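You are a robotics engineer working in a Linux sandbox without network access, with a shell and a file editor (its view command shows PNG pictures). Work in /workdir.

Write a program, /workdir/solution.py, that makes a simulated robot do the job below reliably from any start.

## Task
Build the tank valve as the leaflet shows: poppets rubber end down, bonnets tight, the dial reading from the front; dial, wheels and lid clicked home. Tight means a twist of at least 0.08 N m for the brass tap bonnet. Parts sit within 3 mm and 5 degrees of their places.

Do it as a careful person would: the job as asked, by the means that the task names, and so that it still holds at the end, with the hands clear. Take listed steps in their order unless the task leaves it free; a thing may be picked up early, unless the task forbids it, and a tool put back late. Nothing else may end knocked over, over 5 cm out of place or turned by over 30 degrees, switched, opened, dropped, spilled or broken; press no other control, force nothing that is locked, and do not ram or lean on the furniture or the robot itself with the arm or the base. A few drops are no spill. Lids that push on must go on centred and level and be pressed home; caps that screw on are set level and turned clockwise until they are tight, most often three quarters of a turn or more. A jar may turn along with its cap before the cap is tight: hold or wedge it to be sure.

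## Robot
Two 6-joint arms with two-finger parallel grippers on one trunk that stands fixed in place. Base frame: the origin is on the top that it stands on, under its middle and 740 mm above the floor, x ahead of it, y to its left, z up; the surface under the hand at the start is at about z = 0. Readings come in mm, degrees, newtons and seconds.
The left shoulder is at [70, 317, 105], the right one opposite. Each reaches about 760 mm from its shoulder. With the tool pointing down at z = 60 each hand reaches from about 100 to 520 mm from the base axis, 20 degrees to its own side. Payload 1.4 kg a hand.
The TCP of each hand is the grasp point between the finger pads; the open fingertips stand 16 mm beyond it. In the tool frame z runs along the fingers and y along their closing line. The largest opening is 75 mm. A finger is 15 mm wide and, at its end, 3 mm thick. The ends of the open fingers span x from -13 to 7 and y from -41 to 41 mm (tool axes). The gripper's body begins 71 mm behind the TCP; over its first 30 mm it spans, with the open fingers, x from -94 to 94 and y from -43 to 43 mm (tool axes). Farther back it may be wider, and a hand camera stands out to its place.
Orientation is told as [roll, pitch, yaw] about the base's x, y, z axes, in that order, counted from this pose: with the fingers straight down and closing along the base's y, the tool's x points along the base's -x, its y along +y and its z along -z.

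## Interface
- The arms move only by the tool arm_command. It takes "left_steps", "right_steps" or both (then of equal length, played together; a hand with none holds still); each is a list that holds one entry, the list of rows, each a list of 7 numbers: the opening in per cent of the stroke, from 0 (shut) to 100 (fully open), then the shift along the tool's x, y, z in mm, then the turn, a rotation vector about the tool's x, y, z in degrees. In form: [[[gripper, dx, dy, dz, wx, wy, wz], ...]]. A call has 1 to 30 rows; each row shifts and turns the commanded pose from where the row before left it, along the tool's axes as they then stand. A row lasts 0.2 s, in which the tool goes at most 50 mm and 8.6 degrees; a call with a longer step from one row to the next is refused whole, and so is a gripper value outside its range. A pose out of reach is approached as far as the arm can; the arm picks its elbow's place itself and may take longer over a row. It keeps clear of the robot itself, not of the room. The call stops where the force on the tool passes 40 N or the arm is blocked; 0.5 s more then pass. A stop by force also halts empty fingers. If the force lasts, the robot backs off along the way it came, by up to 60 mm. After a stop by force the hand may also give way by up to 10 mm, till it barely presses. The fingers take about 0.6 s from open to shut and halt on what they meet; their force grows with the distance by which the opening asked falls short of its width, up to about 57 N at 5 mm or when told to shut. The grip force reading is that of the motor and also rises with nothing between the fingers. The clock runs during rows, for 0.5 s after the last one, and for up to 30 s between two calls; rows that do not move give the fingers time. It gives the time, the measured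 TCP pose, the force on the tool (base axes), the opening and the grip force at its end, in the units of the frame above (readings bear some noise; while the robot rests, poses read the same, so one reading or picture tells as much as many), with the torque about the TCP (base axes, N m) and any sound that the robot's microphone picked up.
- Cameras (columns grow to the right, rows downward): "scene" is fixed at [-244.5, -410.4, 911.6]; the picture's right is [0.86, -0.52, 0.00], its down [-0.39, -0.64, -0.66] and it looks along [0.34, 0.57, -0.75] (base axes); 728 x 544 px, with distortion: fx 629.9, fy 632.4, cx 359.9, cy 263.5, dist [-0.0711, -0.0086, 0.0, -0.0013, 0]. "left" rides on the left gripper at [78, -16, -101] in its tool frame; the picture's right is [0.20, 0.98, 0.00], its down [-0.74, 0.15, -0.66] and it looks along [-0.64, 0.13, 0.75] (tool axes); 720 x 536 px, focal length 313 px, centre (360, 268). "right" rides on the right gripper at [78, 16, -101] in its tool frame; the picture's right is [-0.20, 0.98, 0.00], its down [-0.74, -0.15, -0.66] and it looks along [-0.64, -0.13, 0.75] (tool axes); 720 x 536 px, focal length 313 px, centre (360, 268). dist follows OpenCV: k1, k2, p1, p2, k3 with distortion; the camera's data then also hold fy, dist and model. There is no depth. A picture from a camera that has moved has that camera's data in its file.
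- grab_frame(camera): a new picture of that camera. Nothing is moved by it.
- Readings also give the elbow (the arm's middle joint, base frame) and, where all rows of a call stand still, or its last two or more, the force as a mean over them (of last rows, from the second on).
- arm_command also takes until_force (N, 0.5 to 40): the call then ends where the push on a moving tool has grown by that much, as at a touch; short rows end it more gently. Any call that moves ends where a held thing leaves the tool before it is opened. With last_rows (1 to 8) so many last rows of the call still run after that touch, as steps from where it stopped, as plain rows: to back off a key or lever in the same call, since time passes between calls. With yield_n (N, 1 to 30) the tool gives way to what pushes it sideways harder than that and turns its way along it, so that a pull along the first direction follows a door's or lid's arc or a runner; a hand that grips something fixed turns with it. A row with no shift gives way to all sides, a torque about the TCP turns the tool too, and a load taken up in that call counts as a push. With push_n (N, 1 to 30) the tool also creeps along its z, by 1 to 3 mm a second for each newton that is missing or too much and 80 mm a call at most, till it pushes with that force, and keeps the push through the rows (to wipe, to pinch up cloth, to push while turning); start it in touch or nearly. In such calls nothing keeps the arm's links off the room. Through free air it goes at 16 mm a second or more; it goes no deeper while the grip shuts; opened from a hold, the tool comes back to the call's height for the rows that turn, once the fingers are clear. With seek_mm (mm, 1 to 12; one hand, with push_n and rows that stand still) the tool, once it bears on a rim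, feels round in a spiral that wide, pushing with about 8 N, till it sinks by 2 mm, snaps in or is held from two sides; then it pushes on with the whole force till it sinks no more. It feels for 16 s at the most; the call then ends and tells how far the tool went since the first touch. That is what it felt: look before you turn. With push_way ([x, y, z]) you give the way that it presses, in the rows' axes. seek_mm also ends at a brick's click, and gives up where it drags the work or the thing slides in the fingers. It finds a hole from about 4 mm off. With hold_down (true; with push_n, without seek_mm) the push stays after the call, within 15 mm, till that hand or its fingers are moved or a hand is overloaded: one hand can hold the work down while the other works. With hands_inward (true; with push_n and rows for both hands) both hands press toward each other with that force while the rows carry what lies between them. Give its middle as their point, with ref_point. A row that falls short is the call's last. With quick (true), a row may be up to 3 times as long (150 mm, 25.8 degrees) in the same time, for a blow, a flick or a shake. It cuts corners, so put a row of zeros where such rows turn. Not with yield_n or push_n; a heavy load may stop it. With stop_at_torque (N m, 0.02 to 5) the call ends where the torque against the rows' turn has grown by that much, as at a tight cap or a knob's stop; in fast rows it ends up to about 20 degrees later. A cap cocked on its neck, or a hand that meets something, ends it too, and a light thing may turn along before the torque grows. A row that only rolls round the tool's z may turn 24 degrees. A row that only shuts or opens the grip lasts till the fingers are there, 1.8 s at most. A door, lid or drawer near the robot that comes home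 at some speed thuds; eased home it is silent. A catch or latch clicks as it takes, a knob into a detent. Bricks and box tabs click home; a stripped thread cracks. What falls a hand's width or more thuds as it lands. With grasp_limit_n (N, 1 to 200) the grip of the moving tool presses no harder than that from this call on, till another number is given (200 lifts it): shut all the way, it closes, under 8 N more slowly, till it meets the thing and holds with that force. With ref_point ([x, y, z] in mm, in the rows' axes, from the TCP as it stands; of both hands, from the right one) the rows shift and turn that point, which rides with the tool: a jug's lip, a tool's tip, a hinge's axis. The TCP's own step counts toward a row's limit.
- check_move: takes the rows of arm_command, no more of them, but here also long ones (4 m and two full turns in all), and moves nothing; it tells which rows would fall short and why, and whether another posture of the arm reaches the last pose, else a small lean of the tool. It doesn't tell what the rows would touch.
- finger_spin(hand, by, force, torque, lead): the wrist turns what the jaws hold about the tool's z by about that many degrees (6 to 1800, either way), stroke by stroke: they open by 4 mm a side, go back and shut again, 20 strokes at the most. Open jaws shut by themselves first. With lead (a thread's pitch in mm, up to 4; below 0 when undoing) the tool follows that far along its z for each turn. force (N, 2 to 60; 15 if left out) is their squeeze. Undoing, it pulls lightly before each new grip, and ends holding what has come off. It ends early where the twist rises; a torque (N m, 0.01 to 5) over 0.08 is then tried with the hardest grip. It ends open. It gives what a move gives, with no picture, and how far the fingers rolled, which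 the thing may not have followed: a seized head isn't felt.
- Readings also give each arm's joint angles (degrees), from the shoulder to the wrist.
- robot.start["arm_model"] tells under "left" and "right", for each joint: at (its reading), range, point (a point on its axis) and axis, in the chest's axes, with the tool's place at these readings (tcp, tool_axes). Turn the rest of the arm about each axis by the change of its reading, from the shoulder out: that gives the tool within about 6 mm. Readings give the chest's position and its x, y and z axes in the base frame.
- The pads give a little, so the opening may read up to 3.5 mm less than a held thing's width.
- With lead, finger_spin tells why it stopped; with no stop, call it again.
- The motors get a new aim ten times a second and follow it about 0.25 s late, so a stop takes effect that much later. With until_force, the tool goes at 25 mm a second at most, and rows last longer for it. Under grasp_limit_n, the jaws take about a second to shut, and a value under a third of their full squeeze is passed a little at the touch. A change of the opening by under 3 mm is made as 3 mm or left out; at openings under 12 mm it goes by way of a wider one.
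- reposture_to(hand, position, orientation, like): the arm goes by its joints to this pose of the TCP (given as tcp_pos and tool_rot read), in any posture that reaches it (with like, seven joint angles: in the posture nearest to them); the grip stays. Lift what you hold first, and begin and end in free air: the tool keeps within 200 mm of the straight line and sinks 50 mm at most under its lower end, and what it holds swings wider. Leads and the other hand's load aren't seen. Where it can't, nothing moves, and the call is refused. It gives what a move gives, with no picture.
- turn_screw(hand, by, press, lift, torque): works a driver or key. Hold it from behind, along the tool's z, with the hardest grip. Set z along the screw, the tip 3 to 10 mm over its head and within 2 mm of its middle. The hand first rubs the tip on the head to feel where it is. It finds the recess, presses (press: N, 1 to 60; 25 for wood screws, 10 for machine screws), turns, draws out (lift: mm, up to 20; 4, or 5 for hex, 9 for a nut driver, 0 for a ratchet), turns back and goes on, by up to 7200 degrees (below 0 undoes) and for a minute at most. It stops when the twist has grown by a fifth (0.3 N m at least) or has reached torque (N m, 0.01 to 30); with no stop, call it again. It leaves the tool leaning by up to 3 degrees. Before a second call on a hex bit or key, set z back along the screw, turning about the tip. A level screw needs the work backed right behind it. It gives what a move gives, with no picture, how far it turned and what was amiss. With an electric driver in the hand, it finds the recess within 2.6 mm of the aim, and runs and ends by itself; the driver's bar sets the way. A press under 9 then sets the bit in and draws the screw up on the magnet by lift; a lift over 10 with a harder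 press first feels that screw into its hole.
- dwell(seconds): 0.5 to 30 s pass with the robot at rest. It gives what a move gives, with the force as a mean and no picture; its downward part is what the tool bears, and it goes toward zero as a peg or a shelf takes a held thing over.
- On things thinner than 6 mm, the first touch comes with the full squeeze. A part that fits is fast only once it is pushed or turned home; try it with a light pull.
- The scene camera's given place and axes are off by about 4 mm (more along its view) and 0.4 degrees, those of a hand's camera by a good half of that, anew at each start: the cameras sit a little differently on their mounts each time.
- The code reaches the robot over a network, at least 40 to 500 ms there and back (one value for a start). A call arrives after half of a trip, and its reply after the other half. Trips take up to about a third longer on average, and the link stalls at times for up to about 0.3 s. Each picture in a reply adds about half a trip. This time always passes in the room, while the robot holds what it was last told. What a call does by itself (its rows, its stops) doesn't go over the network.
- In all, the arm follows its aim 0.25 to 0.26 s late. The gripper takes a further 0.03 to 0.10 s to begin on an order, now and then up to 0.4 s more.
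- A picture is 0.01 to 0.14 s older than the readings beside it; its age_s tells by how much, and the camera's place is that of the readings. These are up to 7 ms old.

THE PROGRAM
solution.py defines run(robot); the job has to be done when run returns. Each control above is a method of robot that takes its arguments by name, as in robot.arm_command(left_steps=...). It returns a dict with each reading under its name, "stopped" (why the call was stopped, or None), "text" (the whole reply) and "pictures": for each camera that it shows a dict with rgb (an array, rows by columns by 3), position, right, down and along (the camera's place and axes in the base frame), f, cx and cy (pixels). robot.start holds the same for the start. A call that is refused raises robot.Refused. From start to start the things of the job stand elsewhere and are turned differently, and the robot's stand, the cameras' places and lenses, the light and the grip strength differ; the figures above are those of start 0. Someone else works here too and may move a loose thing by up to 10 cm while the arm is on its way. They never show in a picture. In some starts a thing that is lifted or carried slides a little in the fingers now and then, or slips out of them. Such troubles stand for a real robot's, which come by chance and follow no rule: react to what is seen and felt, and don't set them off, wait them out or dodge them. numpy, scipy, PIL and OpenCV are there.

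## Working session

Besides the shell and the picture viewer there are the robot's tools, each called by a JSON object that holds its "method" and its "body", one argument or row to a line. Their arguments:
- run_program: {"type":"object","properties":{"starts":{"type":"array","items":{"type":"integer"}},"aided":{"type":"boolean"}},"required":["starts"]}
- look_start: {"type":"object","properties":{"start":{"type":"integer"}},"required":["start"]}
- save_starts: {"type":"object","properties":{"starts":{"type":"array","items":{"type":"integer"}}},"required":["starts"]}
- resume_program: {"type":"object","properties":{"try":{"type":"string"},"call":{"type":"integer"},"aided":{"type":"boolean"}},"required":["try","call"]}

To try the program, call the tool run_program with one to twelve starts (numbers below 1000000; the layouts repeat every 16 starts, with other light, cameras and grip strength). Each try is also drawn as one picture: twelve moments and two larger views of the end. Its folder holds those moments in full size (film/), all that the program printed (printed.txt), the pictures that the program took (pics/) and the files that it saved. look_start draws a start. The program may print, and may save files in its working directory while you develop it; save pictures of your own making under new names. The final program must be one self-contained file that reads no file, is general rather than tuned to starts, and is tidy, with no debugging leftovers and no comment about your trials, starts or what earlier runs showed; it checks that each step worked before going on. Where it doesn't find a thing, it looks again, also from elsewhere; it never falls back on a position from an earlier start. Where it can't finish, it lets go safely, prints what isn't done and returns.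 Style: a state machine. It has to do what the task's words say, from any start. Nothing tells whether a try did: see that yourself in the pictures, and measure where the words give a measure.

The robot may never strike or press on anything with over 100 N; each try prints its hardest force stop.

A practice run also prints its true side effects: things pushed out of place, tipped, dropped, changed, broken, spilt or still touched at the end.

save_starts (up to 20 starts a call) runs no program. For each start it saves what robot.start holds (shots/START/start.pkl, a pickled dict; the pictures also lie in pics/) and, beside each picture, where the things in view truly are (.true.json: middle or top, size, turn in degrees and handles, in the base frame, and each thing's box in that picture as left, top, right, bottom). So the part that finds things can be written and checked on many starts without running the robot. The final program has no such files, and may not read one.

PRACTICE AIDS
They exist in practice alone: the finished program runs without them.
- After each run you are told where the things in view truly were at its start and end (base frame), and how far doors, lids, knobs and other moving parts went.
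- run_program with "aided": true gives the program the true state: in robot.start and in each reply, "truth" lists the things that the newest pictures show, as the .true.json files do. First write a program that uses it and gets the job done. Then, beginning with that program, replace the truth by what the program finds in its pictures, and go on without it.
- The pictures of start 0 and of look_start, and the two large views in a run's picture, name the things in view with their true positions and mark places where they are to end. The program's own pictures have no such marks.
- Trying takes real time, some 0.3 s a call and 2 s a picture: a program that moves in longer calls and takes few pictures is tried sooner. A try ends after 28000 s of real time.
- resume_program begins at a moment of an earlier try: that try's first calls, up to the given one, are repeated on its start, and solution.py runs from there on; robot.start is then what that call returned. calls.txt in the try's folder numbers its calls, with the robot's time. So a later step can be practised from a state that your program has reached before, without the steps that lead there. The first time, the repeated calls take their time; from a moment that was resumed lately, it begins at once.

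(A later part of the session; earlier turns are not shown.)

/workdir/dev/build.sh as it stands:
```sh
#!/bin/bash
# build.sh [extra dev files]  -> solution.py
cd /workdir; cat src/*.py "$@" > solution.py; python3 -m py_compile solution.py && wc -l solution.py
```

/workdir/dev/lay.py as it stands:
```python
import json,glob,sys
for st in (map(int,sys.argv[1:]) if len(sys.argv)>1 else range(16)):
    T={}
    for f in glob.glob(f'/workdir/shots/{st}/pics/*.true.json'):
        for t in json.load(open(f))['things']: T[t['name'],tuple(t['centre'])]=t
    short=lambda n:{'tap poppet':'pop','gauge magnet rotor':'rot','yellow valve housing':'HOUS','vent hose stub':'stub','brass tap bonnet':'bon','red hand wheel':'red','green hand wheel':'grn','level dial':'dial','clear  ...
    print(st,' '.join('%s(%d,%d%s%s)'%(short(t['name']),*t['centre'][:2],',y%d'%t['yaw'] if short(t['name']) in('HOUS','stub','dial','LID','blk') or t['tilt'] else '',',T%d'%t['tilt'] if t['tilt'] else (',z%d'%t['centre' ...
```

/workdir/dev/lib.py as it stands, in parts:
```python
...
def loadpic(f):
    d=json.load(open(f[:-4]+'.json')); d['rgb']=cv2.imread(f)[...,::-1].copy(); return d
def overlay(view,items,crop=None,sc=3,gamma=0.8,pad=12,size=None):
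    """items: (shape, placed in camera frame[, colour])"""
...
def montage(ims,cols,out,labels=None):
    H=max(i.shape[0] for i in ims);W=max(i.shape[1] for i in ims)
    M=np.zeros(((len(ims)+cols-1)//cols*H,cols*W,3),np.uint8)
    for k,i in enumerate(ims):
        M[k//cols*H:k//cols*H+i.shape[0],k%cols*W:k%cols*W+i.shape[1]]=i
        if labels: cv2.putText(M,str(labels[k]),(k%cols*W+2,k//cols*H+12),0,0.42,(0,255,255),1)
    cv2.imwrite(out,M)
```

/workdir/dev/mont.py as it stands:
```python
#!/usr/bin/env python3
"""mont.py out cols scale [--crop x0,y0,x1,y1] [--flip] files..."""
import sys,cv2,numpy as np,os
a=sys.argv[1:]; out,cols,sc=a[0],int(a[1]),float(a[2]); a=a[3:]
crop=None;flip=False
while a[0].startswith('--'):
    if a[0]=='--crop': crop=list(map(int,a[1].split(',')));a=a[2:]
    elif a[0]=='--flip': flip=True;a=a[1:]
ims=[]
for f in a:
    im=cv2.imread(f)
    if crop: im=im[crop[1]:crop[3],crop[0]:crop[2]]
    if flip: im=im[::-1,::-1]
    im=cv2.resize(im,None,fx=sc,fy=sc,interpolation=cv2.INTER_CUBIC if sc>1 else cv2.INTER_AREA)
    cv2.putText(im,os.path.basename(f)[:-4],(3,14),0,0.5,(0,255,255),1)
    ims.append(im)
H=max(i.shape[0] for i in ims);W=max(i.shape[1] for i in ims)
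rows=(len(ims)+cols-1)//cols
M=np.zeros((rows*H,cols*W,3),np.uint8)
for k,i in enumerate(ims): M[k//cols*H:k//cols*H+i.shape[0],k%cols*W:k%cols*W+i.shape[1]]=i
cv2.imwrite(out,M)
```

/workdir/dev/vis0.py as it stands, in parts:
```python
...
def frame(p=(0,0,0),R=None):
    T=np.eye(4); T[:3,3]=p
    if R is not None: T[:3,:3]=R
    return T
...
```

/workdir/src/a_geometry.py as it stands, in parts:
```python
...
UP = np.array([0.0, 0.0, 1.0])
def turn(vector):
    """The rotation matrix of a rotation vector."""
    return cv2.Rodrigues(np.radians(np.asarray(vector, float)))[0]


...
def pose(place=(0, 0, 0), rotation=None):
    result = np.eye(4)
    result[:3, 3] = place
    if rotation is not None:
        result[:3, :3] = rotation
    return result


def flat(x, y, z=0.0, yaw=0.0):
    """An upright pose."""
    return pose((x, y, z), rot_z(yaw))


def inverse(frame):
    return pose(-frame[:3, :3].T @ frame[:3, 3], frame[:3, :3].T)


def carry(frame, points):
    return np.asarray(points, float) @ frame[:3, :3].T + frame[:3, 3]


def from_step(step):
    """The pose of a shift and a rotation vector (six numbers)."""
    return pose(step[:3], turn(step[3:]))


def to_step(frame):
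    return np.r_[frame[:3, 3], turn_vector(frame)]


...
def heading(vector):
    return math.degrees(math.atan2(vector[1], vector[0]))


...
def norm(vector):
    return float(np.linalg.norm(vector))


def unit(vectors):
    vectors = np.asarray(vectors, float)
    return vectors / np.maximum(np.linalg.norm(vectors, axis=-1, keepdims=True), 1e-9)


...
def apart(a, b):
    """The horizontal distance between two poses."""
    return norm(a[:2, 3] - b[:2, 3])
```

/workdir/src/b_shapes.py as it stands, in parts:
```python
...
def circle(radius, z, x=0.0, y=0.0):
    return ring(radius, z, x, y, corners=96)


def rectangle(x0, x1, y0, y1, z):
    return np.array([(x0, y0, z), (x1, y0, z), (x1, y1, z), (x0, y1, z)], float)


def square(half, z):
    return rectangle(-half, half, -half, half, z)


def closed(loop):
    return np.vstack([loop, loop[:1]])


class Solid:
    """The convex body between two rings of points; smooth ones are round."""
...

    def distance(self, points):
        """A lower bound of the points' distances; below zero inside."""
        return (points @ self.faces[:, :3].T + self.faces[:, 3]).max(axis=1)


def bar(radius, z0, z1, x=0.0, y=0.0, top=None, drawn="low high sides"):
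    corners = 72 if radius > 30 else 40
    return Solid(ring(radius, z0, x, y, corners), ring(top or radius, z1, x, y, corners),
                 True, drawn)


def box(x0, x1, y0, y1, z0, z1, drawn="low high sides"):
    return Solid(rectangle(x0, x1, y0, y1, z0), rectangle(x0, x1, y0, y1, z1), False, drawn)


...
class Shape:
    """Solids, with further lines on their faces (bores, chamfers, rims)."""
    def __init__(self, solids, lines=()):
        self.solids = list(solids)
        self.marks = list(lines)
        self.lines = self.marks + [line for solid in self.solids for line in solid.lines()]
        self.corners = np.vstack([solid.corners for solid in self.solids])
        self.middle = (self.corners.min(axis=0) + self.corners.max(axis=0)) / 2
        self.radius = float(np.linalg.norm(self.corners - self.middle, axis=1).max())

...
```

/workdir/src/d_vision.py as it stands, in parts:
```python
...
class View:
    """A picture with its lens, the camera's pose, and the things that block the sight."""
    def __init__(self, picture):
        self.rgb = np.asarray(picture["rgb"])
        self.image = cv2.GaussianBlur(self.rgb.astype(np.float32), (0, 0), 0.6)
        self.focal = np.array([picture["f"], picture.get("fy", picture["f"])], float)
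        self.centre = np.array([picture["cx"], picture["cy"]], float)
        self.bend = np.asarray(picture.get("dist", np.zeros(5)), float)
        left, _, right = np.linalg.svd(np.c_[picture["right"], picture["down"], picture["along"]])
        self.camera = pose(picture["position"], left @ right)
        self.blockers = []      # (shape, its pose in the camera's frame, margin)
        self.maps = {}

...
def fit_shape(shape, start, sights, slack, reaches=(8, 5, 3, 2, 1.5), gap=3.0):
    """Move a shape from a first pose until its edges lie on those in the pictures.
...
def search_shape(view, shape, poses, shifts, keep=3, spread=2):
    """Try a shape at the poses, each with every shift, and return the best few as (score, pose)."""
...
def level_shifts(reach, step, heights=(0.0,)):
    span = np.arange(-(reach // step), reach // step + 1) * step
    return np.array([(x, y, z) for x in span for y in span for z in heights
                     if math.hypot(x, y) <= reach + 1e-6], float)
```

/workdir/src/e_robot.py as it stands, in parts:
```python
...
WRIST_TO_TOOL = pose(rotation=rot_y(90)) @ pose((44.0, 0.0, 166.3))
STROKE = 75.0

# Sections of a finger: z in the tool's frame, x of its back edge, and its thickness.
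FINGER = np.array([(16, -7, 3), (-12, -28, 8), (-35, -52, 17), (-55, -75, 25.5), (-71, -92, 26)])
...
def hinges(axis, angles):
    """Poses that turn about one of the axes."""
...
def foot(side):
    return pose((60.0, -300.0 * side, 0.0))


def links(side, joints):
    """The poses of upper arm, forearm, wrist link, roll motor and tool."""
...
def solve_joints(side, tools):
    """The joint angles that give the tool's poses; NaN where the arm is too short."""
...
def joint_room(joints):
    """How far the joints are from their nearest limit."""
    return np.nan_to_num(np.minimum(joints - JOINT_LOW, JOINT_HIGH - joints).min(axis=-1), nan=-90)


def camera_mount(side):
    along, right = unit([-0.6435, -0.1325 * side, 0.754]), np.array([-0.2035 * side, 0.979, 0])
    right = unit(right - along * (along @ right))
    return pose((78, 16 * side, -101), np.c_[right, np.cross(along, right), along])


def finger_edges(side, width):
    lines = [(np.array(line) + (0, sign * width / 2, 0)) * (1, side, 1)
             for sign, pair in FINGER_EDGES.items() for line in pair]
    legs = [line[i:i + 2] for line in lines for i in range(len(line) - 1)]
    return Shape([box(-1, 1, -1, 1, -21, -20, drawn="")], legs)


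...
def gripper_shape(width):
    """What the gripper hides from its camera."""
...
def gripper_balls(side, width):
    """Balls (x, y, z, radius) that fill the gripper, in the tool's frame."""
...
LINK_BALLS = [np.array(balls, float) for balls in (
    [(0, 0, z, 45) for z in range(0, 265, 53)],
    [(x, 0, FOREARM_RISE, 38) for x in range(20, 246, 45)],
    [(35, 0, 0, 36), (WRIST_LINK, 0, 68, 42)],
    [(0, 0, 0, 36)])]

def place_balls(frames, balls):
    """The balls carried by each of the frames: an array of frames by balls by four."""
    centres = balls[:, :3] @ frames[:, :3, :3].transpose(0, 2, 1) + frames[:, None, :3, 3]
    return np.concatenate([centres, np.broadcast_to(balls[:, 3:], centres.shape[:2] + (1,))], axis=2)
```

```bash
cd /workdir && cat > dev/lag1.py <<'E'
from lib import *
L=pickle.load(open(sorted(glob.glob('runs/*_start8/log.pkl'))[-1],'rb'))
q00=None
for tag,c,m,r in L[4:44]:
    qc,qm=solve_joints(1,c)[0],solve_joints(1,m)[0]; qr=np.delete(r['right_joint angles'],2)
    if q00 is None: q00=qc; r0=qr
    print(tag,'%5.1f'%(qc-q00)[0],'read',qr-r0,'ik',qm-r0, 'pos err',m[:3,3]-c[:3,3],'fk-tcp',links(1,qr)[-1][0,:3,3]-m[:3,3])
E
OMP_NUM_THREADS=1 python3 dev/lag1.py
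```

```text
wait   0.0 read [0. 0. 0. 0. 0. 0.] ik [-0.03  0.06 -0.07 -0.   -0.04 -0.03] pos err [-0.6 -1.   0.3] fk-tcp [-0.26  0.25  0.06]
stair   0.1 read [ 0.   0.   0.6 -0.4  0.1  0. ] ik [ 0.01 -0.    0.53 -0.38  0.07  0.01] pos err [-1.3  -0.98 -0.94] fk-tcp [-0.35  0.05 -0.29]
stair   0.2 read [ 0.1  0.2  0.2  0.1 -0.1  0.1] ik [ 0.14  0.2   0.26  0.02 -0.06  0.14] pos err [-0.29 -0.66 -0.1 ] fk-tcp [-0.07 -0.12  0.26]
stair   0.3 read [ 0.3  0.2  0.8 -0.2  0.   0.2] ik [ 0.24  0.16  0.74 -0.2  -0.03  0.14] pos err [-0.68 -0.23 -0.96] fk-tcp [-0.13  0.44 -0.41]
stair   0.4 read [ 0.5  0.2  0.8 -0.1  0.3  0.4] ik [ 0.54  0.16  0.77 -0.1   0.31  0.44] pos err [ 0.04 -0.11 -0.12] fk-tcp [-0.28 -0.06 -0.3 ]
stair   0.5 read [0.4 0.3 0.7 0.2 0.2 0.3] ik [0.43 0.29 0.73 0.23 0.23 0.34] pos err [-0.54 -0.58  0.3 ] fk-tcp [ 0.17 -0.24  0.01]
stair   0.6 read [0.6 0.6 0.7 0.5 0.4 0.5] ik [0.63 0.56 0.75 0.46 0.35 0.44] pos err [-0.52 -0.05 -0.18] fk-tcp [-0.1  -0.22  0.04]
stair   0.7 read [0.6 0.6 1.  0.3 0.4 0.5] ik [0.65 0.52 1.04 0.35 0.33 0.47] pos err [-0.6  -0.12 -0.37] fk-tcp [ 0.01 -0.55 -0.24]
stair   0.8 read [0.9 0.6 1.  0.5 0.6 0.7] ik [0.93 0.6  1.   0.45 0.65 0.66] pos err [ 0.33 -0.28  0.34] fk-tcp [-0.18  0.13  0.02]
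stair   0.7 read [0.8 0.7 0.8 0.5 0.6 0.7] ik [0.8  0.74 0.82 0.47 0.52 0.62] pos err [ 0.   -0.12 -0.47] fk-tcp [-0.11 -0.14  0.3 ]
stair   0.6 read [0.6 0.7 0.6 0.6 0.2 0.5] ik [0.57 0.69 0.6  0.54 0.27 0.48] pos err [-0.32 -0.25 -0.28] fk-tcp [ 0.04  0.45 -0.03]
stair   0.5 read [0.6 0.6 0.6 0.3 0.4 0.6] ik [0.65 0.6  0.61 0.38 0.46 0.56] pos err [-0.44  0.12 -0.6 ] fk-tcp [ 0.24 -0.24 -0.07]
stair   0.4 read [0.4 0.4 0.6 0.  0.3 0.4] ik [0.41 0.38 0.61 0.04 0.2  0.42] pos err [-0.16 -0.41 -0.62] fk-tcp [-0.05 -0.43 -0.04]
stair   0.3 read [0.4 0.4 0.4 0.2 0.3 0.4] ik [0.38 0.46 0.37 0.15 0.28 0.39] pos err [-0.48 -0.33 -0.76] fk-tcp [-0.23  0.22  0.2 ]
stair   0.2 read [ 0.2  0.1  0.6 -0.2  0.2  0.3] ik [ 0.22  0.02  0.6  -0.17  0.16  0.32] pos err [-1.09 -0.26 -0.4 ] fk-tcp [-0.1  -0.18 -0.41]
stair   0.1 read [ 0.3  0.1  0.3 -0.1  0.2  0.4] ik [ 0.25  0.09  0.25 -0.03  0.19  0.35] pos err [-0.7   0.02 -0.14] fk-tcp [ 0.16  0.2  -0.29]
stair  -0.0 read [-0.1  0.2 -0.1  0.  -0.1  0.2] ik [-0.05  0.14 -0.06 -0.09 -0.04  0.15] pos err [-0.5 -1.1 -0.2] fk-tcp [-0.28  0.13 -0.14]
stair  -0.1 read [ 0.  -0.1  0.  -0.2  0.  -0.1] ik [-0.03 -0.11 -0.04 -0.23 -0.05 -0.13] pos err [-0.5  -0.72  0.14] fk-tcp [-0.28  0.22 -0.15]
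stair  -0.2 read [-0.1 -0.1 -0.3 -0.1 -0.3 -0.1] ik [-0.1  -0.07 -0.27 -0.08 -0.33 -0.1 ] pos err [-0.5   0.17 -0.03] fk-tcp [ 0.17 -0.2   0.26]
stair  -0.3 read [-0.1 -0.2 -0.2 -0.4 -0.2 -0.1] ik [-0.1  -0.25 -0.18 -0.33 -0.2  -0.1 ] pos err [-0.79  0.35 -0.31] fk-tcp [ 0.27 -0.21 -0.23]
stair  -0.4 read [-0.3 -0.5 -0.1 -0.7 -0.4 -0.3] ik [-0.34 -0.46 -0.16 -0.66 -0.33 -0.23] pos err [-0.88 -0.46 -0.3 ] fk-tcp [ 0.15  0.36 -0.1 ]
stair  -0.5 read [-0.4 -0.5 -0.4 -0.6 -0.4 -0.3] ik [-0.41 -0.44 -0.44 -0.63 -0.37 -0.4 ] pos err [-0.67 -0.67 -0.19] fk-tcp [-0.12  0.33  0.16]
stair  -0.6 read [-0.6 -0.5 -0.6 -0.6 -0.7 -0.5] ik [-0.57 -0.44 -0.63 -0.62 -0.63 -0.45] pos err [-0.65 -0.48 -0.39] fk-tcp [-0.15  0.1   0.18]
stair  -0.5 read [-0.5 -0.7 -0.2 -0.6 -0.6 -0.5] ik [-0.53 -0.68 -0.24 -0.63 -0.65 -0.42] pos err [-1.27 -0.07  0.21] fk-tcp [-0.25  0.13 -0.03]
stair  -0.4 read [-0.5 -0.7 -0.1 -0.8 -0.6 -0.5] ik [-0.5  -0.7  -0.1  -0.75 -0.65 -0.49] pos err [-0.68 -0.76  0.5 ] fk-tcp [ 0.09 -0.24 -0.01]
stair  -0.3 read [-0.3 -0.3 -0.2 -0.4 -0.5 -0.4] ik [-0.25 -0.33 -0.26 -0.35 -0.46 -0.35] pos err [-0.39 -0.25  0.29] fk-tcp [-0.24 -0.04 -0.44]
stair  -0.2 read [-0.3 -0.4  0.2 -0.6 -0.5 -0.4] ik [-0.3  -0.39  0.22 -0.56 -0.43 -0.39] pos err [-1.3  -0.43 -0.53] fk-tcp [ 0.35 -0.02  0.1 ]
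stair  -0.1 read [-0.1 -0.4  0.3 -0.5 -0.2 -0.2] ik [-0.08 -0.41  0.37 -0.51 -0.17 -0.28] pos err [-1.1  -0.32 -0.06] fk-tcp [ 0.26 -0.17  0.22]
stair  -0.0 read [-0.1 -0.2  0.1  0.  -0.3 -0.3] ik [-0.13 -0.23  0.1  -0.07 -0.3  -0.23] pos err [-0.8 -0.8  1. ] fk-tcp [-0.17  0.3  -0.11]
stair   0.1 read [ 0.1 -0.2  0.3 -0.1  0.1 -0.1] ik [ 0.08 -0.13  0.23 -0.03  0.02 -0.12] pos err [-0.7  -0.88  0.96] fk-tcp [-0.09 -0.07  0.09]
stair   0.2 read [ 0.   0.2  0.3  0.1 -0.1 -0.1] ik [-0.02  0.12  0.3   0.06 -0.06 -0.12] pos err [-1.09 -1.36  0.2 ] fk-tcp [-0.07  0.33 -0.39]
stair   0.3 read [0.4 0.2 0.3 0.1 0.3 0.2] ik [0.43 0.25 0.3  0.15 0.33 0.24] pos err [ 0.12 -0.73  0.54] fk-tcp [ 0.16 -0.23  0.19]
stair   0.4 read [0.3 0.4 0.4 0.3 0.2 0.1] ik [0.31 0.38 0.45 0.2  0.21 0.12] pos err [-0.36 -1.21  0.08] fk-tcp [-0.15  0.05  0.13]
stair   0.5 read [0.4 0.2 0.9 0.1 0.2 0.2] ik [0.33 0.28 0.87 0.16 0.16 0.14] pos err [-1.14 -0.68 -0.2 ] fk-tcp [0.3  0.11 0.25]
stair   0.6 read [0.6 0.3 0.9 0.2 0.5 0.4] ik [0.59 0.3  0.9  0.24 0.49 0.31] pos err [-0.52 -0.85  0.52] fk-tcp [ 0.15 -0.02 -0.04]
stair   0.1 read [ 0.1  0.   0.4 -0.1  0.1 -0.1] ik [ 0.09 -0.05  0.43 -0.16  0.13 -0.11] pos err [-1.4  -0.68 -0.24] fk-tcp [-0.03  0.18 -0.08]
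stair   0.6 read [0.7 0.5 0.6 0.4 0.5 0.4] ik [0.75 0.48 0.62 0.42 0.54 0.46] pos err [ 0.38 -0.55  0.72] fk-tcp [ 0.08 -0.25 -0.05]
stair   0.1 read [0.3 0.2 0.2 0.  0.  0.2] ik [ 0.28  0.14  0.25 -0.05 -0.04  0.28] pos err [-0.2   0.62 -0.54] fk-tcp [ 0.   -0.08 -0.06]
stair   0.6 read [0.6 0.4 0.7 0.4 0.2 0.5] ik [0.61 0.39 0.66 0.43 0.26 0.52] pos err [ 0.28 -0.35  0.92] fk-tcp [-0.03  0.18 -0.23]
stair  -0.4 read [-0.3 -0.2 -0.4 -0.4 -0.3 -0.2] ik [-0.36 -0.14 -0.38 -0.4  -0.32 -0.26] pos err [-1.18 -0.46 -1.  ] fk-tcp [0.32 0.17 0.36]
```

```bash
cd /workdir
cat > dev/z1.py <<'E'
from lib import *
def crop(f,c,r,size=380,g=0.75):
    im=cv2.imread(f); im=im[c[1]-r:c[1]+r,c[0]-r:c[0]+r][::-1,::-1]
    im=cv2.resize(im,(size,size),interpolation=cv2.INTER_CUBIC); return (255*(im/255.)**g).astype(np.uint8)
P='runs/005_start4/pics/'
def at(col,row,x,y): return (int(510-(x-390*col)/1.3),int(300-(y-364*row)/1.3))
ims=[crop(P+'084_left.png',at(1,1,597,538),42),crop(P+'082_left.png',at(0,1,200,535),42),crop(P+'079_left.png',at(3,0,1377,172),42),crop(P+'091_left.png',at(0,2,200,912),42),
 crop(P+'087_left.png',at(2,1,1073,412),30),crop(P+'087_left.png',at(2,1,937,580),30),crop(P+'091_left.png',at(0,2,157,785),36),crop(P+'074_left.png',at(1,0,585,180),45),
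 crop(P+'070_right.png',at(2,2,1003,990),65,g=.45),crop(P+'062_right.png',at(0,3,205,1210),60,g=.45),crop(P+'065_right.png',at(1,3,593,1225),60,g=.45),crop(P+'058_right.png',at(0,0,190,117),55,g=.45)]
montage(ims,4,'v/a.png')
E
python3 dev/z1.py; cd runs/006_start8/pics;  python3 /workdir/dev/mont.py /workdir/v/b.png 3 1.4 --crop 180,0,560,300 --flip 037_right.png 039_right.png 042_right.png
```

```text
(no output)
```

View /workdir/v/a.png

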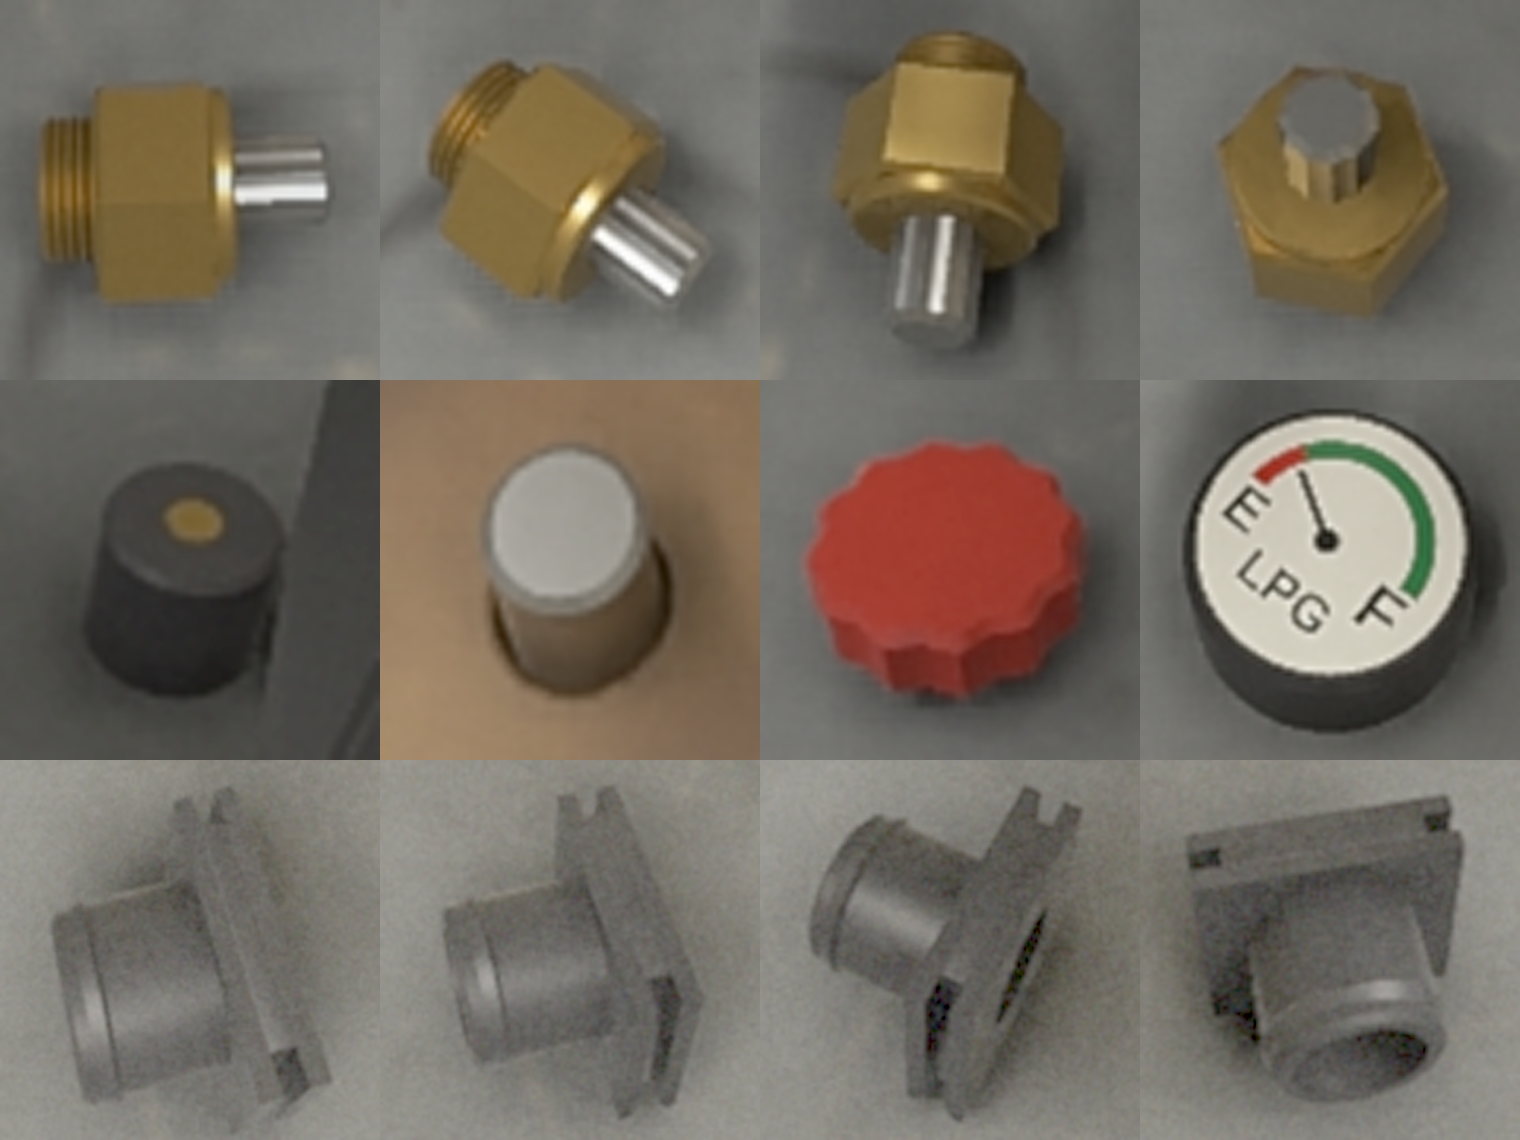

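View /workdir/v/b.png

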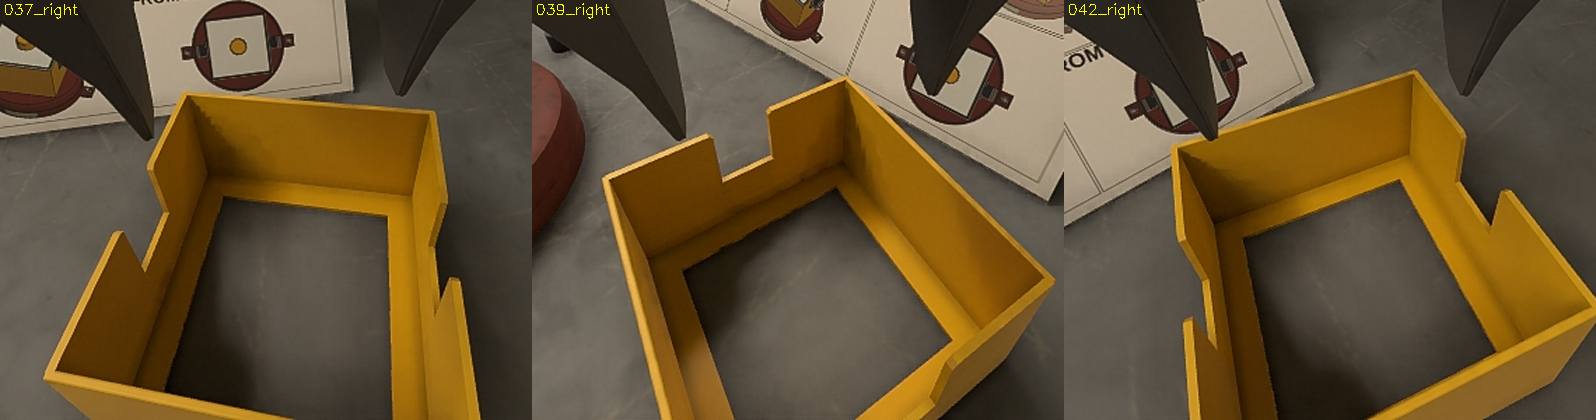

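```bash
cd /workdir && cat > src/f_arm.py <<'E'
# --------------------------------------------------------------------------------------
# One arm: its calls to the robot, and the errors of its readings.
# --------------------------------------------------------------------------------------

class Setback(Exception):
    """A step did not go as planned."""


class Arm:
    """Poses are true ones, in the frame in which the scene camera saw the valve, unless they
    are called readings. joints are the angles that the motors tell."""

    # Spread of the errors: joints' zeros, camera mount, arm's foot, and the valve's own place.
    SPREAD = np.array([3, 3, 3, 4, 4, 4, 2, 2, 4, .3, .3, .3, 2, 2, 2, 1, 1, .1, 8, 8, 1.2])

    def __init__(self, robot, name):
        self.robot, self.name = robot, name
        self.side = 1 if name == "right" else -1
        self.note(robot.start)
        self.aim, self.opening = self.reading, STROKE
        self.errors = np.zeros(len(self.SPREAD))
        self.offsets, self.mount, self.stand = np.zeros(6), camera_mount(self.side), np.eye(4)
        self.sightings = []
        self.tcp_seen = None

    def note(self, reply):
        rotation = Rotation.from_euler("xyz", reply[self.name + "_tool_rot"], degrees=True)
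        self.reading = pose(reply[self.name + "_tcp_pos"], rotation.as_matrix() @ DOWNWARD)
        self.joints = np.delete(np.array(reply[self.name + "_joint angles"], float), 2)
        finer = solve_joints(self.side, self.reading)[0]
        if np.abs(finer - self.joints).max() < 1:
            self.joints = finer
        self.width = float(reply[self.name + "_grip_width"])
        self.force = np.array(reply[self.name + "_contact_force"], float)
        self.told = reply.get("text", "")

    def frames(self, joints):
        return [self.stand @ frame for frame in links(self.side, joints + self.offsets)]

    def joints_for(self, tools):
        return solve_joints(self.side, inverse(self.stand) @ np.asarray(tools)) - self.offsets

    @property
    def tool(self):
        return self.frames(self.joints)[-1][0]

    @property
    def camera(self):
        return self.tool @ self.mount

    def look(self):
        view = View(self.robot.grab_frame(camera=self.name)["pictures"][self.name])
        view.camera, view.joints = self.camera, self.joints
        view.blockers = [(gripper_shape(round(self.width)), inverse(self.mount), 1.5)]
        return view

    # Calibration ----------------------------------------------------------------------

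    def find_fingers(self):
        """See where the camera sits on the hand, from the outline of the open fingers."""
        view, nominal = self.look(), camera_mount(self.side)
        view.camera, view.blockers = nominal, []
        shape = finger_edges(self.side, self.width)
        depths = [pose(nominal[:3, 2] * depth) for depth in range(-9, 10, 2)]
        (_, start), = search_shape(view, shape, depths, level_shifts(6, 0.6) @ nominal[:3, :3].T, 1)
        fit = fit_shape(shape, start, [(view, nominal)], [5, 5, 5, .1, .1, .1], (4, 3, 2, 1.5))
        if fit.quality > 0.55:
            self.tcp_seen = carry(inverse(nominal), fit.pose[:3, 3])
        return self.tcp_seen is not None

    def model(self, errors, valve):
        stand = (valve @ flat(*errors[18:20], 0, errors[20]) @ inverse(valve)
                 @ foot(self.side) @ from_step(errors[12:18]) @ inverse(foot(self.side)))
        return errors[:6], camera_mount(self.side) @ from_step(errors[6:12]), stand

    def learn(self, view, fit, valve):
        """Add a sight of the valve, and find the errors that explain all such sights best."""
        spread = np.linalg.inv(fit.information + 1e-4 * np.eye(6)) + np.diag([.2] * 3 + [.01] * 3)
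        self.sightings.append((view.joints, inverse(fit.pose) @ view.camera,
                               np.linalg.cholesky(np.linalg.inv(spread)).T))
        joints, seen, weights = map(np.array, zip(*self.sightings))

        def misses(errors):
            offsets, mount, stand = self.model(errors, valve)
            off = seen @ np.linalg.inv(stand @ links(self.side, joints + offsets)[-1] @ mount) @ valve
            steps = np.c_[off[:, :3, 3], Rotation.from_matrix(off[:, :3, :3]).as_rotvec(degrees=True)]
            fingers = [] if self.tcp_seen is None else (inverse(mount)[:3, 3] - self.tcp_seen) / 0.25
            return np.r_[np.einsum("nij,nj->ni", weights, steps).ravel(), fingers, errors / self.SPREAD]

        self.errors = least_squares(misses, self.errors, loss="soft_l1", f_scale=2.0,
                                    x_scale=self.SPREAD, ftol=1e-4).x
        self.offsets, self.mount, self.stand = self.model(self.errors, valve)
        fit.pose = self.frames(view.joints)[-1][0] @ self.mount @ inverse(view.camera) @ fit.pose
        view.camera = self.frames(view.joints)[-1][0] @ self.mount

    # Moves ----------------------------------------------------------------------------

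    def send(self, readings, **options):
        """Command the poses, one a row. Returns why the robot stopped early, if it did."""
        for first in range(0, len(readings), 30):
            rows = []
            for reading in readings[first:first + 30]:
                step = to_step(inverse(self.aim) @ reading)
                rows.append([100 * self.opening / STROKE] + step.round(3).tolist())
                self.aim = reading
            reply = self.robot.arm_command(**{self.name + "_steps": [rows]}, **options)
            self.note(reply)
            lag = to_step(inverse(self.aim) @ self.reading)
            if reply["stopped"] or options.get("push_n") or norm(lag[:3]) > 4:
                self.aim = self.reading
            else:
                self.aim = self.aim @ from_step(lag / 2)
            if reply["stopped"]:
                return reply["stopped"]
        return None

    def follow(self, waypoints):
        """Go through rows of joint angles, evenly in between, and ease in and out."""
        path = joint_path([solve_joints(self.side, self.aim)[0], *waypoints], 1.0)
        tools = links(self.side, path)[-1]
        turns = np.einsum("nij,nij->n", tools[1:, :3, :3], tools[:-1, :3, :3])
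        effort = np.maximum(np.linalg.norm(np.diff(tools[:, :3, 3], axis=0), axis=1) / 40,
                            np.degrees(np.arccos(np.clip((turns - 1) / 2, -1, 1))) / 7.5)
        effort = np.r_[0, np.cumsum(effort + 1e-6)]
        paces = np.r_[0.4, 0.7, np.ones(max(0, math.ceil(effort[-1] - 1.9))), 0.55, 0.25]
        marks = np.cumsum(paces) / paces.sum() * effort[-1]
        rows = np.stack([np.interp(marks, effort, column) for column in path.T], axis=1)
        return self.send(list(links(self.side, rows)[-1]))

    def glide(self, tool, pace=15.0, **options):
        """Go straight to a pose, by so many mm a row."""
        joints = self.joints_for(tool)
        if joint_room(joints)[0] < 0:
            raise Setback(f"the {self.name} arm cannot reach that pose")
        step = to_step(inverse(self.aim) @ links(self.side, joints)[-1][0])
        count = max(1, math.ceil(max(norm(step[:3]) / pace, norm(step[3:]) / 5)))
        return self.send([self.aim @ from_step(step * k / count) for k in range(1, count + 1)],
                         **options)

    def set_fingers(self, opening, **options):
        self.opening = float(np.clip(opening, 0, STROKE))
        return self.send([self.aim] * 3, **options)


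def joint_path(waypoints, spacing):
    """Rows of joint angles along straight legs, at most a spacing apart."""
    legs = [np.linspace(a, b, math.ceil(np.abs(b - a).max() / spacing) + 1)[1:]
            for a, b in zip(waypoints, waypoints[1:])]
    return np.vstack([waypoints[0], *legs, waypoints[-1]])


E
cat > src/g_bench.py <<'E'
# --------------------------------------------------------------------------------------
# What stands on the bench, and ways for the arms that keep clear of it.
# --------------------------------------------------------------------------------------

PARKED = np.array([0.0, -25, 50, 80, 90, 0])
TALLEST_PART = 80.0
WALL_BEHIND_VALVE = 440.0
FAR = 60.0      # gaps wider than this are not told apart
MAST = np.array([(0, 0, 20, 60), (0, 0, 70, 50), (20, 0, 650, 120)]
                + [(0, 0, z, 32) for z in range(110, 600, 40)], float)


@dataclass(eq=False)
class Thing:
    kind: Kind
    pose: np.ndarray
    seated: bool = False

    @property
    def middle(self):
        return carry(self.pose, self.kind.shape.middle)


def ball_gaps(balls, others):
    """For each row of balls, the least gap to the others (one set, or a set for each row)."""
    spans = np.linalg.norm(balls[:, :, None, :3] - others[..., None, :, :3], axis=-1)
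    return (spans - balls[:, :, None, 3] - others[..., None, :, 3]).min(axis=(1, 2))


class Bench:
    def __init__(self, arms):
        self.arms = arms
        self.things = []
        self.valve = None
        self.unseen_height = TALLEST_PART       # up to here, things may stand that are not known
        self.dice = np.random.default_rng(0)

    def gaps(self, balls, skip=()):
        """For each row of balls, the least gap to the things and to the wall."""
        centres, radii = balls[..., :3].reshape(-1, 3), balls[..., 3].ravel()
        gaps = np.full(len(centres), FAR)
        if self.valve:
            gaps = np.minimum(gaps, WALL_BEHIND_VALVE - radii
                              - carry(inverse(self.valve.pose), centres)[:, 0])
        for thing in self.things:
            if thing in skip:
                continue
            shape, local = thing.kind.shape, carry(inverse(thing.pose), centres)
            near = np.flatnonzero(shape.box_distance(local) - radii < np.minimum(gaps, FAR / 2))
            if len(near):
                gaps[near] = np.minimum(gaps[near], shape.distance(local[near]) - radii[near])
        return gaps.reshape(balls.shape[:-1]).min(axis=-1)

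    def room(self, arm, joints, width, load=None, skip=()):
        """For each row of joint angles: the arm's gap to things, and its height over the bench.

        load: the balls of a held thing, in the tool's frame.
        """
        *body, tools = arm.frames(joints)
        hand = gripper_balls(arm.side, round(width))
        hand = place_balls(tools, hand if load is None else np.vstack([hand, load]))
        body = [place_balls(frames, balls) for frames, balls in zip(body, LINK_BALLS)]
        moving = np.concatenate([hand] + body[1:], axis=1)
        coarse = moving[:, (moving[0, :, 3] > 7) | (np.arange(moving.shape[1]) % 5 == 0)]
        other = next(each for each in self.arms if each is not arm)
        *others, other_tool = other.frames(other.joints)
        other_hand = gripper_balls(other.side, round(other.width))
        fixed = np.vstack([MAST] + [carry_balls(each.stand @ foot(each.side), FOOT_BALLS)
                                    for each in self.arms])
        standing = np.vstack([place_balls(f, balls)[0] for f, balls in zip(others, LINK_BALLS)]
                             + [place_balls(other_tool, other_hand[other_hand[:, 3] > 12][::2])[0]])
        gaps = [self.gaps(moving, skip), ball_gaps(coarse, np.vstack([fixed, standing])),
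                ball_gaps(hand[:, hand[0, :, 3] > 7], body[0])]
        return np.min(gaps, axis=0), (moving[..., 2] - moving[..., 3]).min(axis=1)

    def risen(self, arm, joints, height):
        """Joint angles that lift the tool to a height, leaning outward as far as that takes."""
        tool = arm.frames(joints)[-1][0]
        if tool[2, 3] >= height:
            return joints
        outward = unit((tool[:3, 3] - foot(arm.side)[:3, 3]) * (1, 1, 0))
        options = arm.joints_for([
            pose(np.r_[tool[:2, 3], height] - outward * pull, turn(np.cross(outward, UP) * lean) @ tool[:3, :3])
            for lean in range(0, 70, 6) for pull in (0, 30, 70)])
        options = options[joint_room(options) > 3]
        return options[np.abs(options - joints).sum(axis=1).argmin()] if len(options) else joints

    def route(self, arm, goal, load=None, skip=()):
        """Waypoints from where the arm is to the goal, with as much room as is to be had."""
        start, width = arm.joints, max(arm.width, arm.opening)
        routes = [[goal]]
        for height in (120, 160, 210, 270):
            first, last = self.risen(arm, start, height), self.risen(arm, goal, height)
            routes += [[first, goal], [last, goal], [first, last, goal]]
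        first, last = self.risen(arm, start, 200), self.risen(arm, goal, 200)
        for share in (0.3, 0.6, 1.0):
            fold = share * np.array([0, 1, 1, 1, 0.5, 0])
            routes.append([first, first + (PARKED - first) * fold, last + (PARKED - last) * fold, last, goal])
        wanted = 15 if len(arm.sightings) > 2 else 40
        best = (math.inf, None)
        for waypoints in sorted(routes, key=lambda route: route_length(start, route)):
            length = route_length(start, waypoints)
            if length >= best[0]:
                break
            gap, height = self.room(arm, joint_path([start, *waypoints], 2.5), width, load, skip)
            least = np.minimum(gap, height - self.unseen_height)
            if least.min() > min(wanted / 3, least[0] - 1.5, least[-1] - 1.5):
                cost = (length + np.sum(np.maximum(wanted - least, 0) ** 2) * 45 / wanted ** 2
                        + np.sum(np.maximum(1 - height / TALLEST_PART, 0)) * 25)
                best = min(best, (cost, waypoints), key=lambda item: item[0])
        return best[1]

    def travel(self, arm, goal, load=None, skip=()):
        waypoints = self.route(arm, goal, load, skip)
        if waypoints is None:
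            raise Setback(f"there is no clear way for the {arm.name} arm")
        stopped = arm.follow(waypoints)
        if stopped or np.abs(arm.joints - goal).max() > 4:
            raise Setback(f"the {arm.name} arm did not arrive ({stopped})")

    def vantages(self, arm, target, distances, count=1500, room=25.0):
        """Rows of joint angles from which the camera looks down on a point, past the fingers."""
        draw = lambda low, high: self.dice.uniform(low, high, count)
        bearing = heading(target - foot(arm.side)[:3, 3])
        tools = (hinges(2, bearing + draw(-30, 30)) @ hinges(1, -draw(-15, 85))
                 @ hinges(0, draw(-40, 40)) @ hinges(2, draw(-115, 115)) @ pose(rotation=DOWNWARD))
        rays = unit(np.c_[draw(-0.15, 0.15), draw(-0.5, -0.38), np.ones(count)])
        spots = carry(arm.mount, rays * draw(*distances)[:, None])
        tools[:, :3, 3] = target - np.einsum("nij,nj->ni", tools[:, :3, :3], spots)
        joints = arm.joints_for(tools)
        steep = unit((tools @ arm.mount)[:, :3, 3] - target)[:, 2] > 0.55
        joints = joints[steep & (joint_room(joints) > 6)][:120]
        if not len(joints):
            return joints
        gap, height = self.room(arm, joints, max(arm.width, arm.opening))
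        return joints[(gap > room) & (height > self.unseen_height + room)]


def route_length(start, waypoints):
    legs = np.abs(np.diff([start, *waypoints], axis=0)) * (1.3, 1.3, 1, 0.7, 0.7, 0.7)
    return float(np.linalg.norm(legs, axis=1).sum())


E
python3 - <<'E'
import re
p='/workdir/src/e_robot.py'; s=open(p).read()
s=s.replace('STROKE = 75.0\n','STROKE = 75.0\nDOWNWARD = np.diag([-1.0, 1.0, -1.0])       # the tool\'s axes with the fingers straight down\n')
s=s.replace('''

def place_balls(''','''FOOT_BALLS = np.array([(0, 0, 15, 55), (10, 0, 75, 55)], float)


def carry_balls(frame, balls):
    return np.c_[carry(frame, balls[:, :3]), balls[:, 3]]


def place_balls(''')
open(p,'w').write(s)
p='/workdir/src/b_shapes.py'; s=open(p).read()
s=s.replace('''        self.middle = (self.corners.min(axis=0) + self.corners.max(axis=0)) / 2
''','''        self.size = np.ptp(self.corners, axis=0)
        self.middle = self.corners.min(axis=0) + self.size / 2
''')
s=s.replace('''    def distance(self, points):
        return np.min([solid''','''    def box_distance(self, points):
        return np.linalg.norm(np.maximum(np.abs(points - self.middle) - self.size / 2, 0), axis=1)

    def distance(self, points):
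        return np.min([solid''')
open(p,'w').write(s)
p='/workdir/src/d_vision.py'; s=open(p).read()
s=s.replace('''        self.blockers = []   ''','''        self.joints = None      # of the arm that took it
        self.blockers = []   ''')
open(p,'w').write(s)
E
cd shots; python3 ../dev/mont.py ../v/a.png 4 0.55 $(for i in 1 2 3 4 5 6 7 9 10 11 12 13 14 15 16 42; do echo $i/pics/000_scene.png; done)
```

```text
(no output)
```

View /workdir/v/a.png

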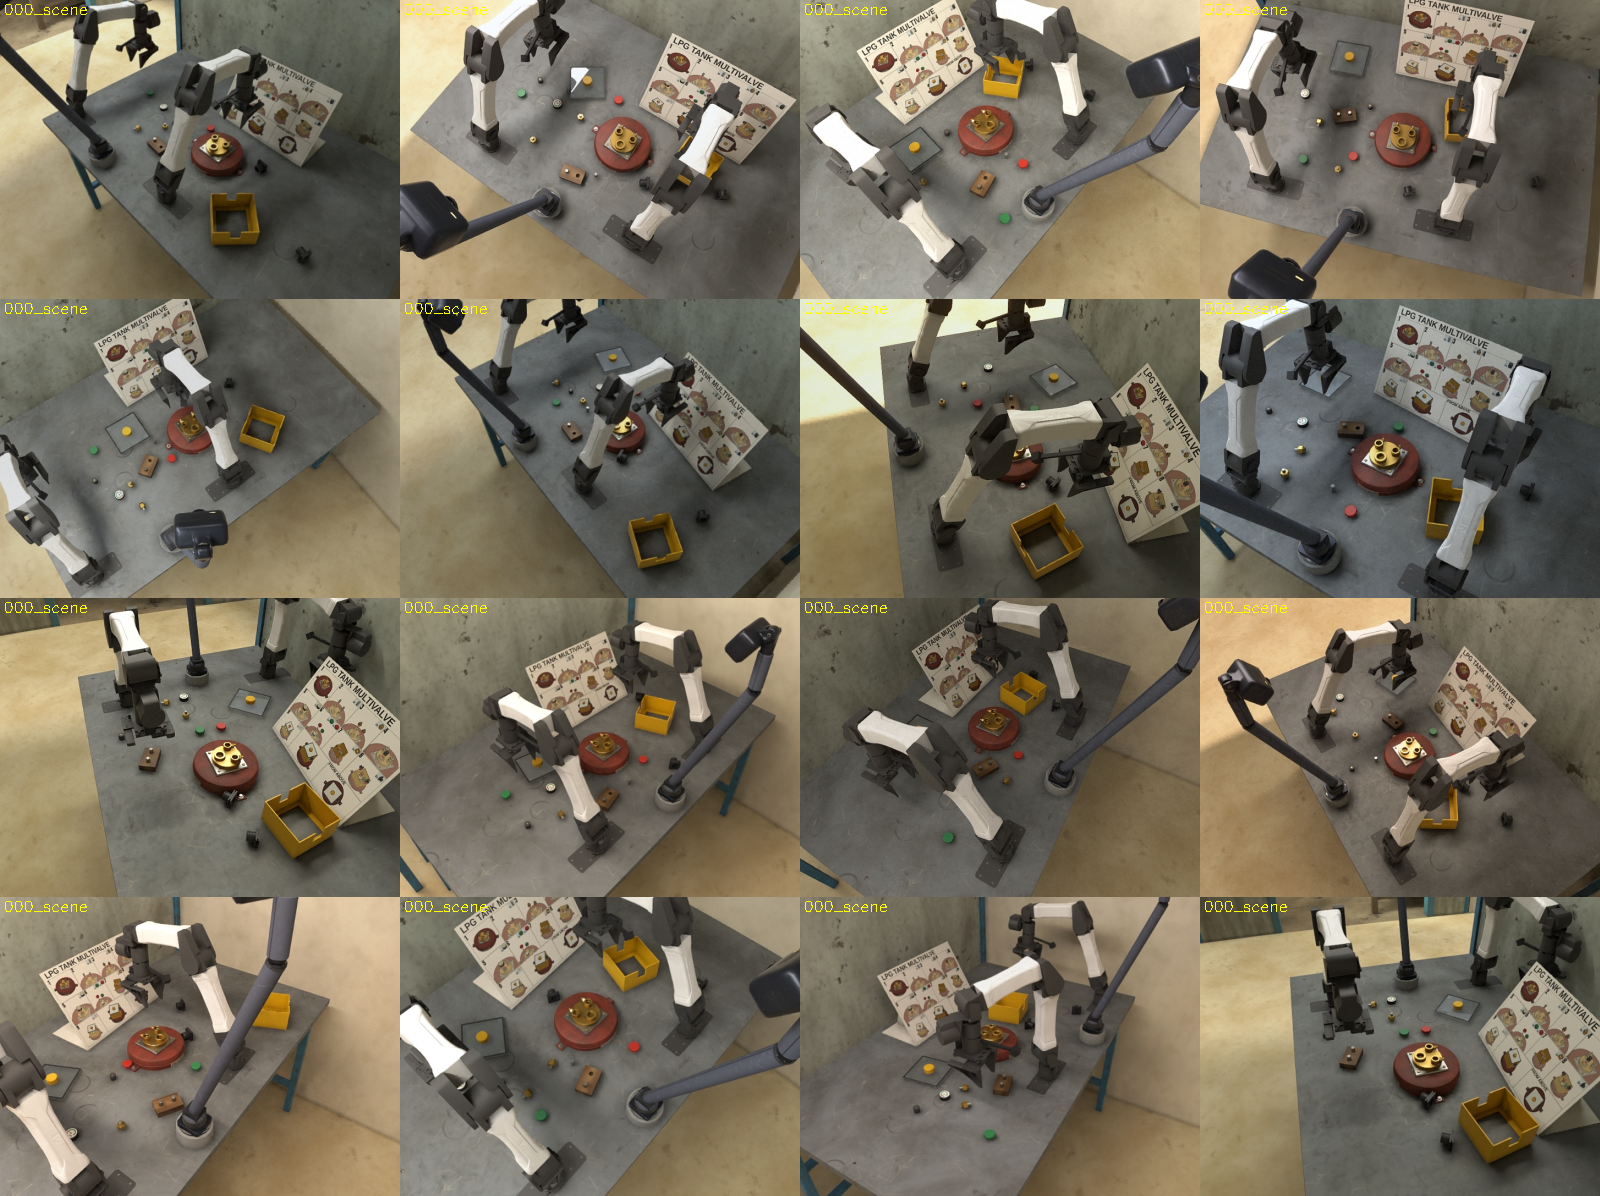

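```bash
cd /workdir && cat > src/c_parts.py <<'E'
# --------------------------------------------------------------------------------------
# The valve and its parts. A part's frame has its origin under its middle as it stands.
# The valve's x points from its front to its back, its y to the left.
# --------------------------------------------------------------------------------------

TANK_TOP, WELL_TOP, TAP_TOP = 40.0, 73.0, 77.0
WELL = (-22.0, 0.0)
LEFT_TAP, RIGHT_TAP = (14.0, 27.0), (14.0, -27.0)


@dataclass(eq=False)
class Kind:
    name: str
    shape: Shape


VALVE = Kind("valve", Shape(
    [bar(100.6, 1.7, 19.6, drawn="low high"), bar(100.5, 19.6, 36.75, top=95.9, drawn="high"),
     box(-50, 50, -50, 50, TANK_TOP, 44.8, drawn="low high"),
     Solid(square(50, 44.8), square(47.5, 48), drawn="high"),
     bar(44, 48, 61), bar(16.9, 61, WELL_TOP, *WELL)]
    + [bar(12.4, 61, TAP_TOP, *tap) for tap in (LEFT_TAP, RIGHT_TAP)]
    + [box(25, 42, y - 6, y + 6, 63, 75, drawn="") for _, y in (LEFT_TAP, RIGHT_TAP)]
    + [bar(4.1, 48, 51.2, x, y, drawn="high") for x in (-39, 39) for y in (-39, 39)],
    [closed(circle(10.1, WELL_TOP, *WELL))]
    + [closed(circle(8.1, TAP_TOP, *tap)) for tap in (LEFT_TAP, RIGHT_TAP)]))


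E
cat >> dev/lib.py <<'E'
def truth(st):
    T={}
    for f in glob.glob(f'/workdir/shots/{st}/pics/*.true.json'):
        for t in json.load(open(f))['things']: T[t['name'],tuple(t['centre'])]=t
    return list(T.values())
E
cat > dev/l1.py <<'E'
from lib import *
ims=[]
for st in (9,11,1,15):
    v=View(loadpic(f'shots/{st}/pics/000_scene.png')); t=[t for t in truth(st) if 'leaf' in t['name']][0]; print(t)
    P=flat(*t['centre'][:2],0,t['yaw']+90)
    sh=Shape([Solid(rectangle(-96,96,-210,210,0),rectangle(28,30,-210,210,265))])
    ims.append(overlay(v,[(sh,inverse(v.camera)@P)],size=750,pad=25))
montage(ims,2,'v/a.png')
E
python3 dev/l1.py
```

```text
{'name': 'tank valve leaflet', 'centre': [633.0, -27.0, 133.0], 'size': [420.0, 193.0, 265.0], 'yaw': -98.0, 'tilt': 0, 'foot_top_z': [0.0, 265.0], 'box': [0, 248, 180, 536]}
{'name': 'tank valve leaflet', 'centre': [608.0, -154.0, 133.0], 'size': [420.0, 193.0, 265.0], 'yaw': -94.0, 'tilt': 0, 'foot_top_z': [0.0, 265.0], 'box': [0, 213, 114, 372]}
{'name': 'tank valve leaflet', 'centre': [596.0, -353.0, 133.0], 'size': [420.0, 193.0, 265.0], 'yaw': -91.0, 'tilt': 0, 'foot_top_z': [0.0, 265.0]}
{'name': 'tank valve leaflet', 'centre': [642.0, -175.0, 133.0], 'size': [420.0, 193.0, 265.0], 'yaw': -85.0, 'tilt': 0, 'foot_top_z': [0.0, 265.0], 'box': [0, 211, 112, 356]}
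```

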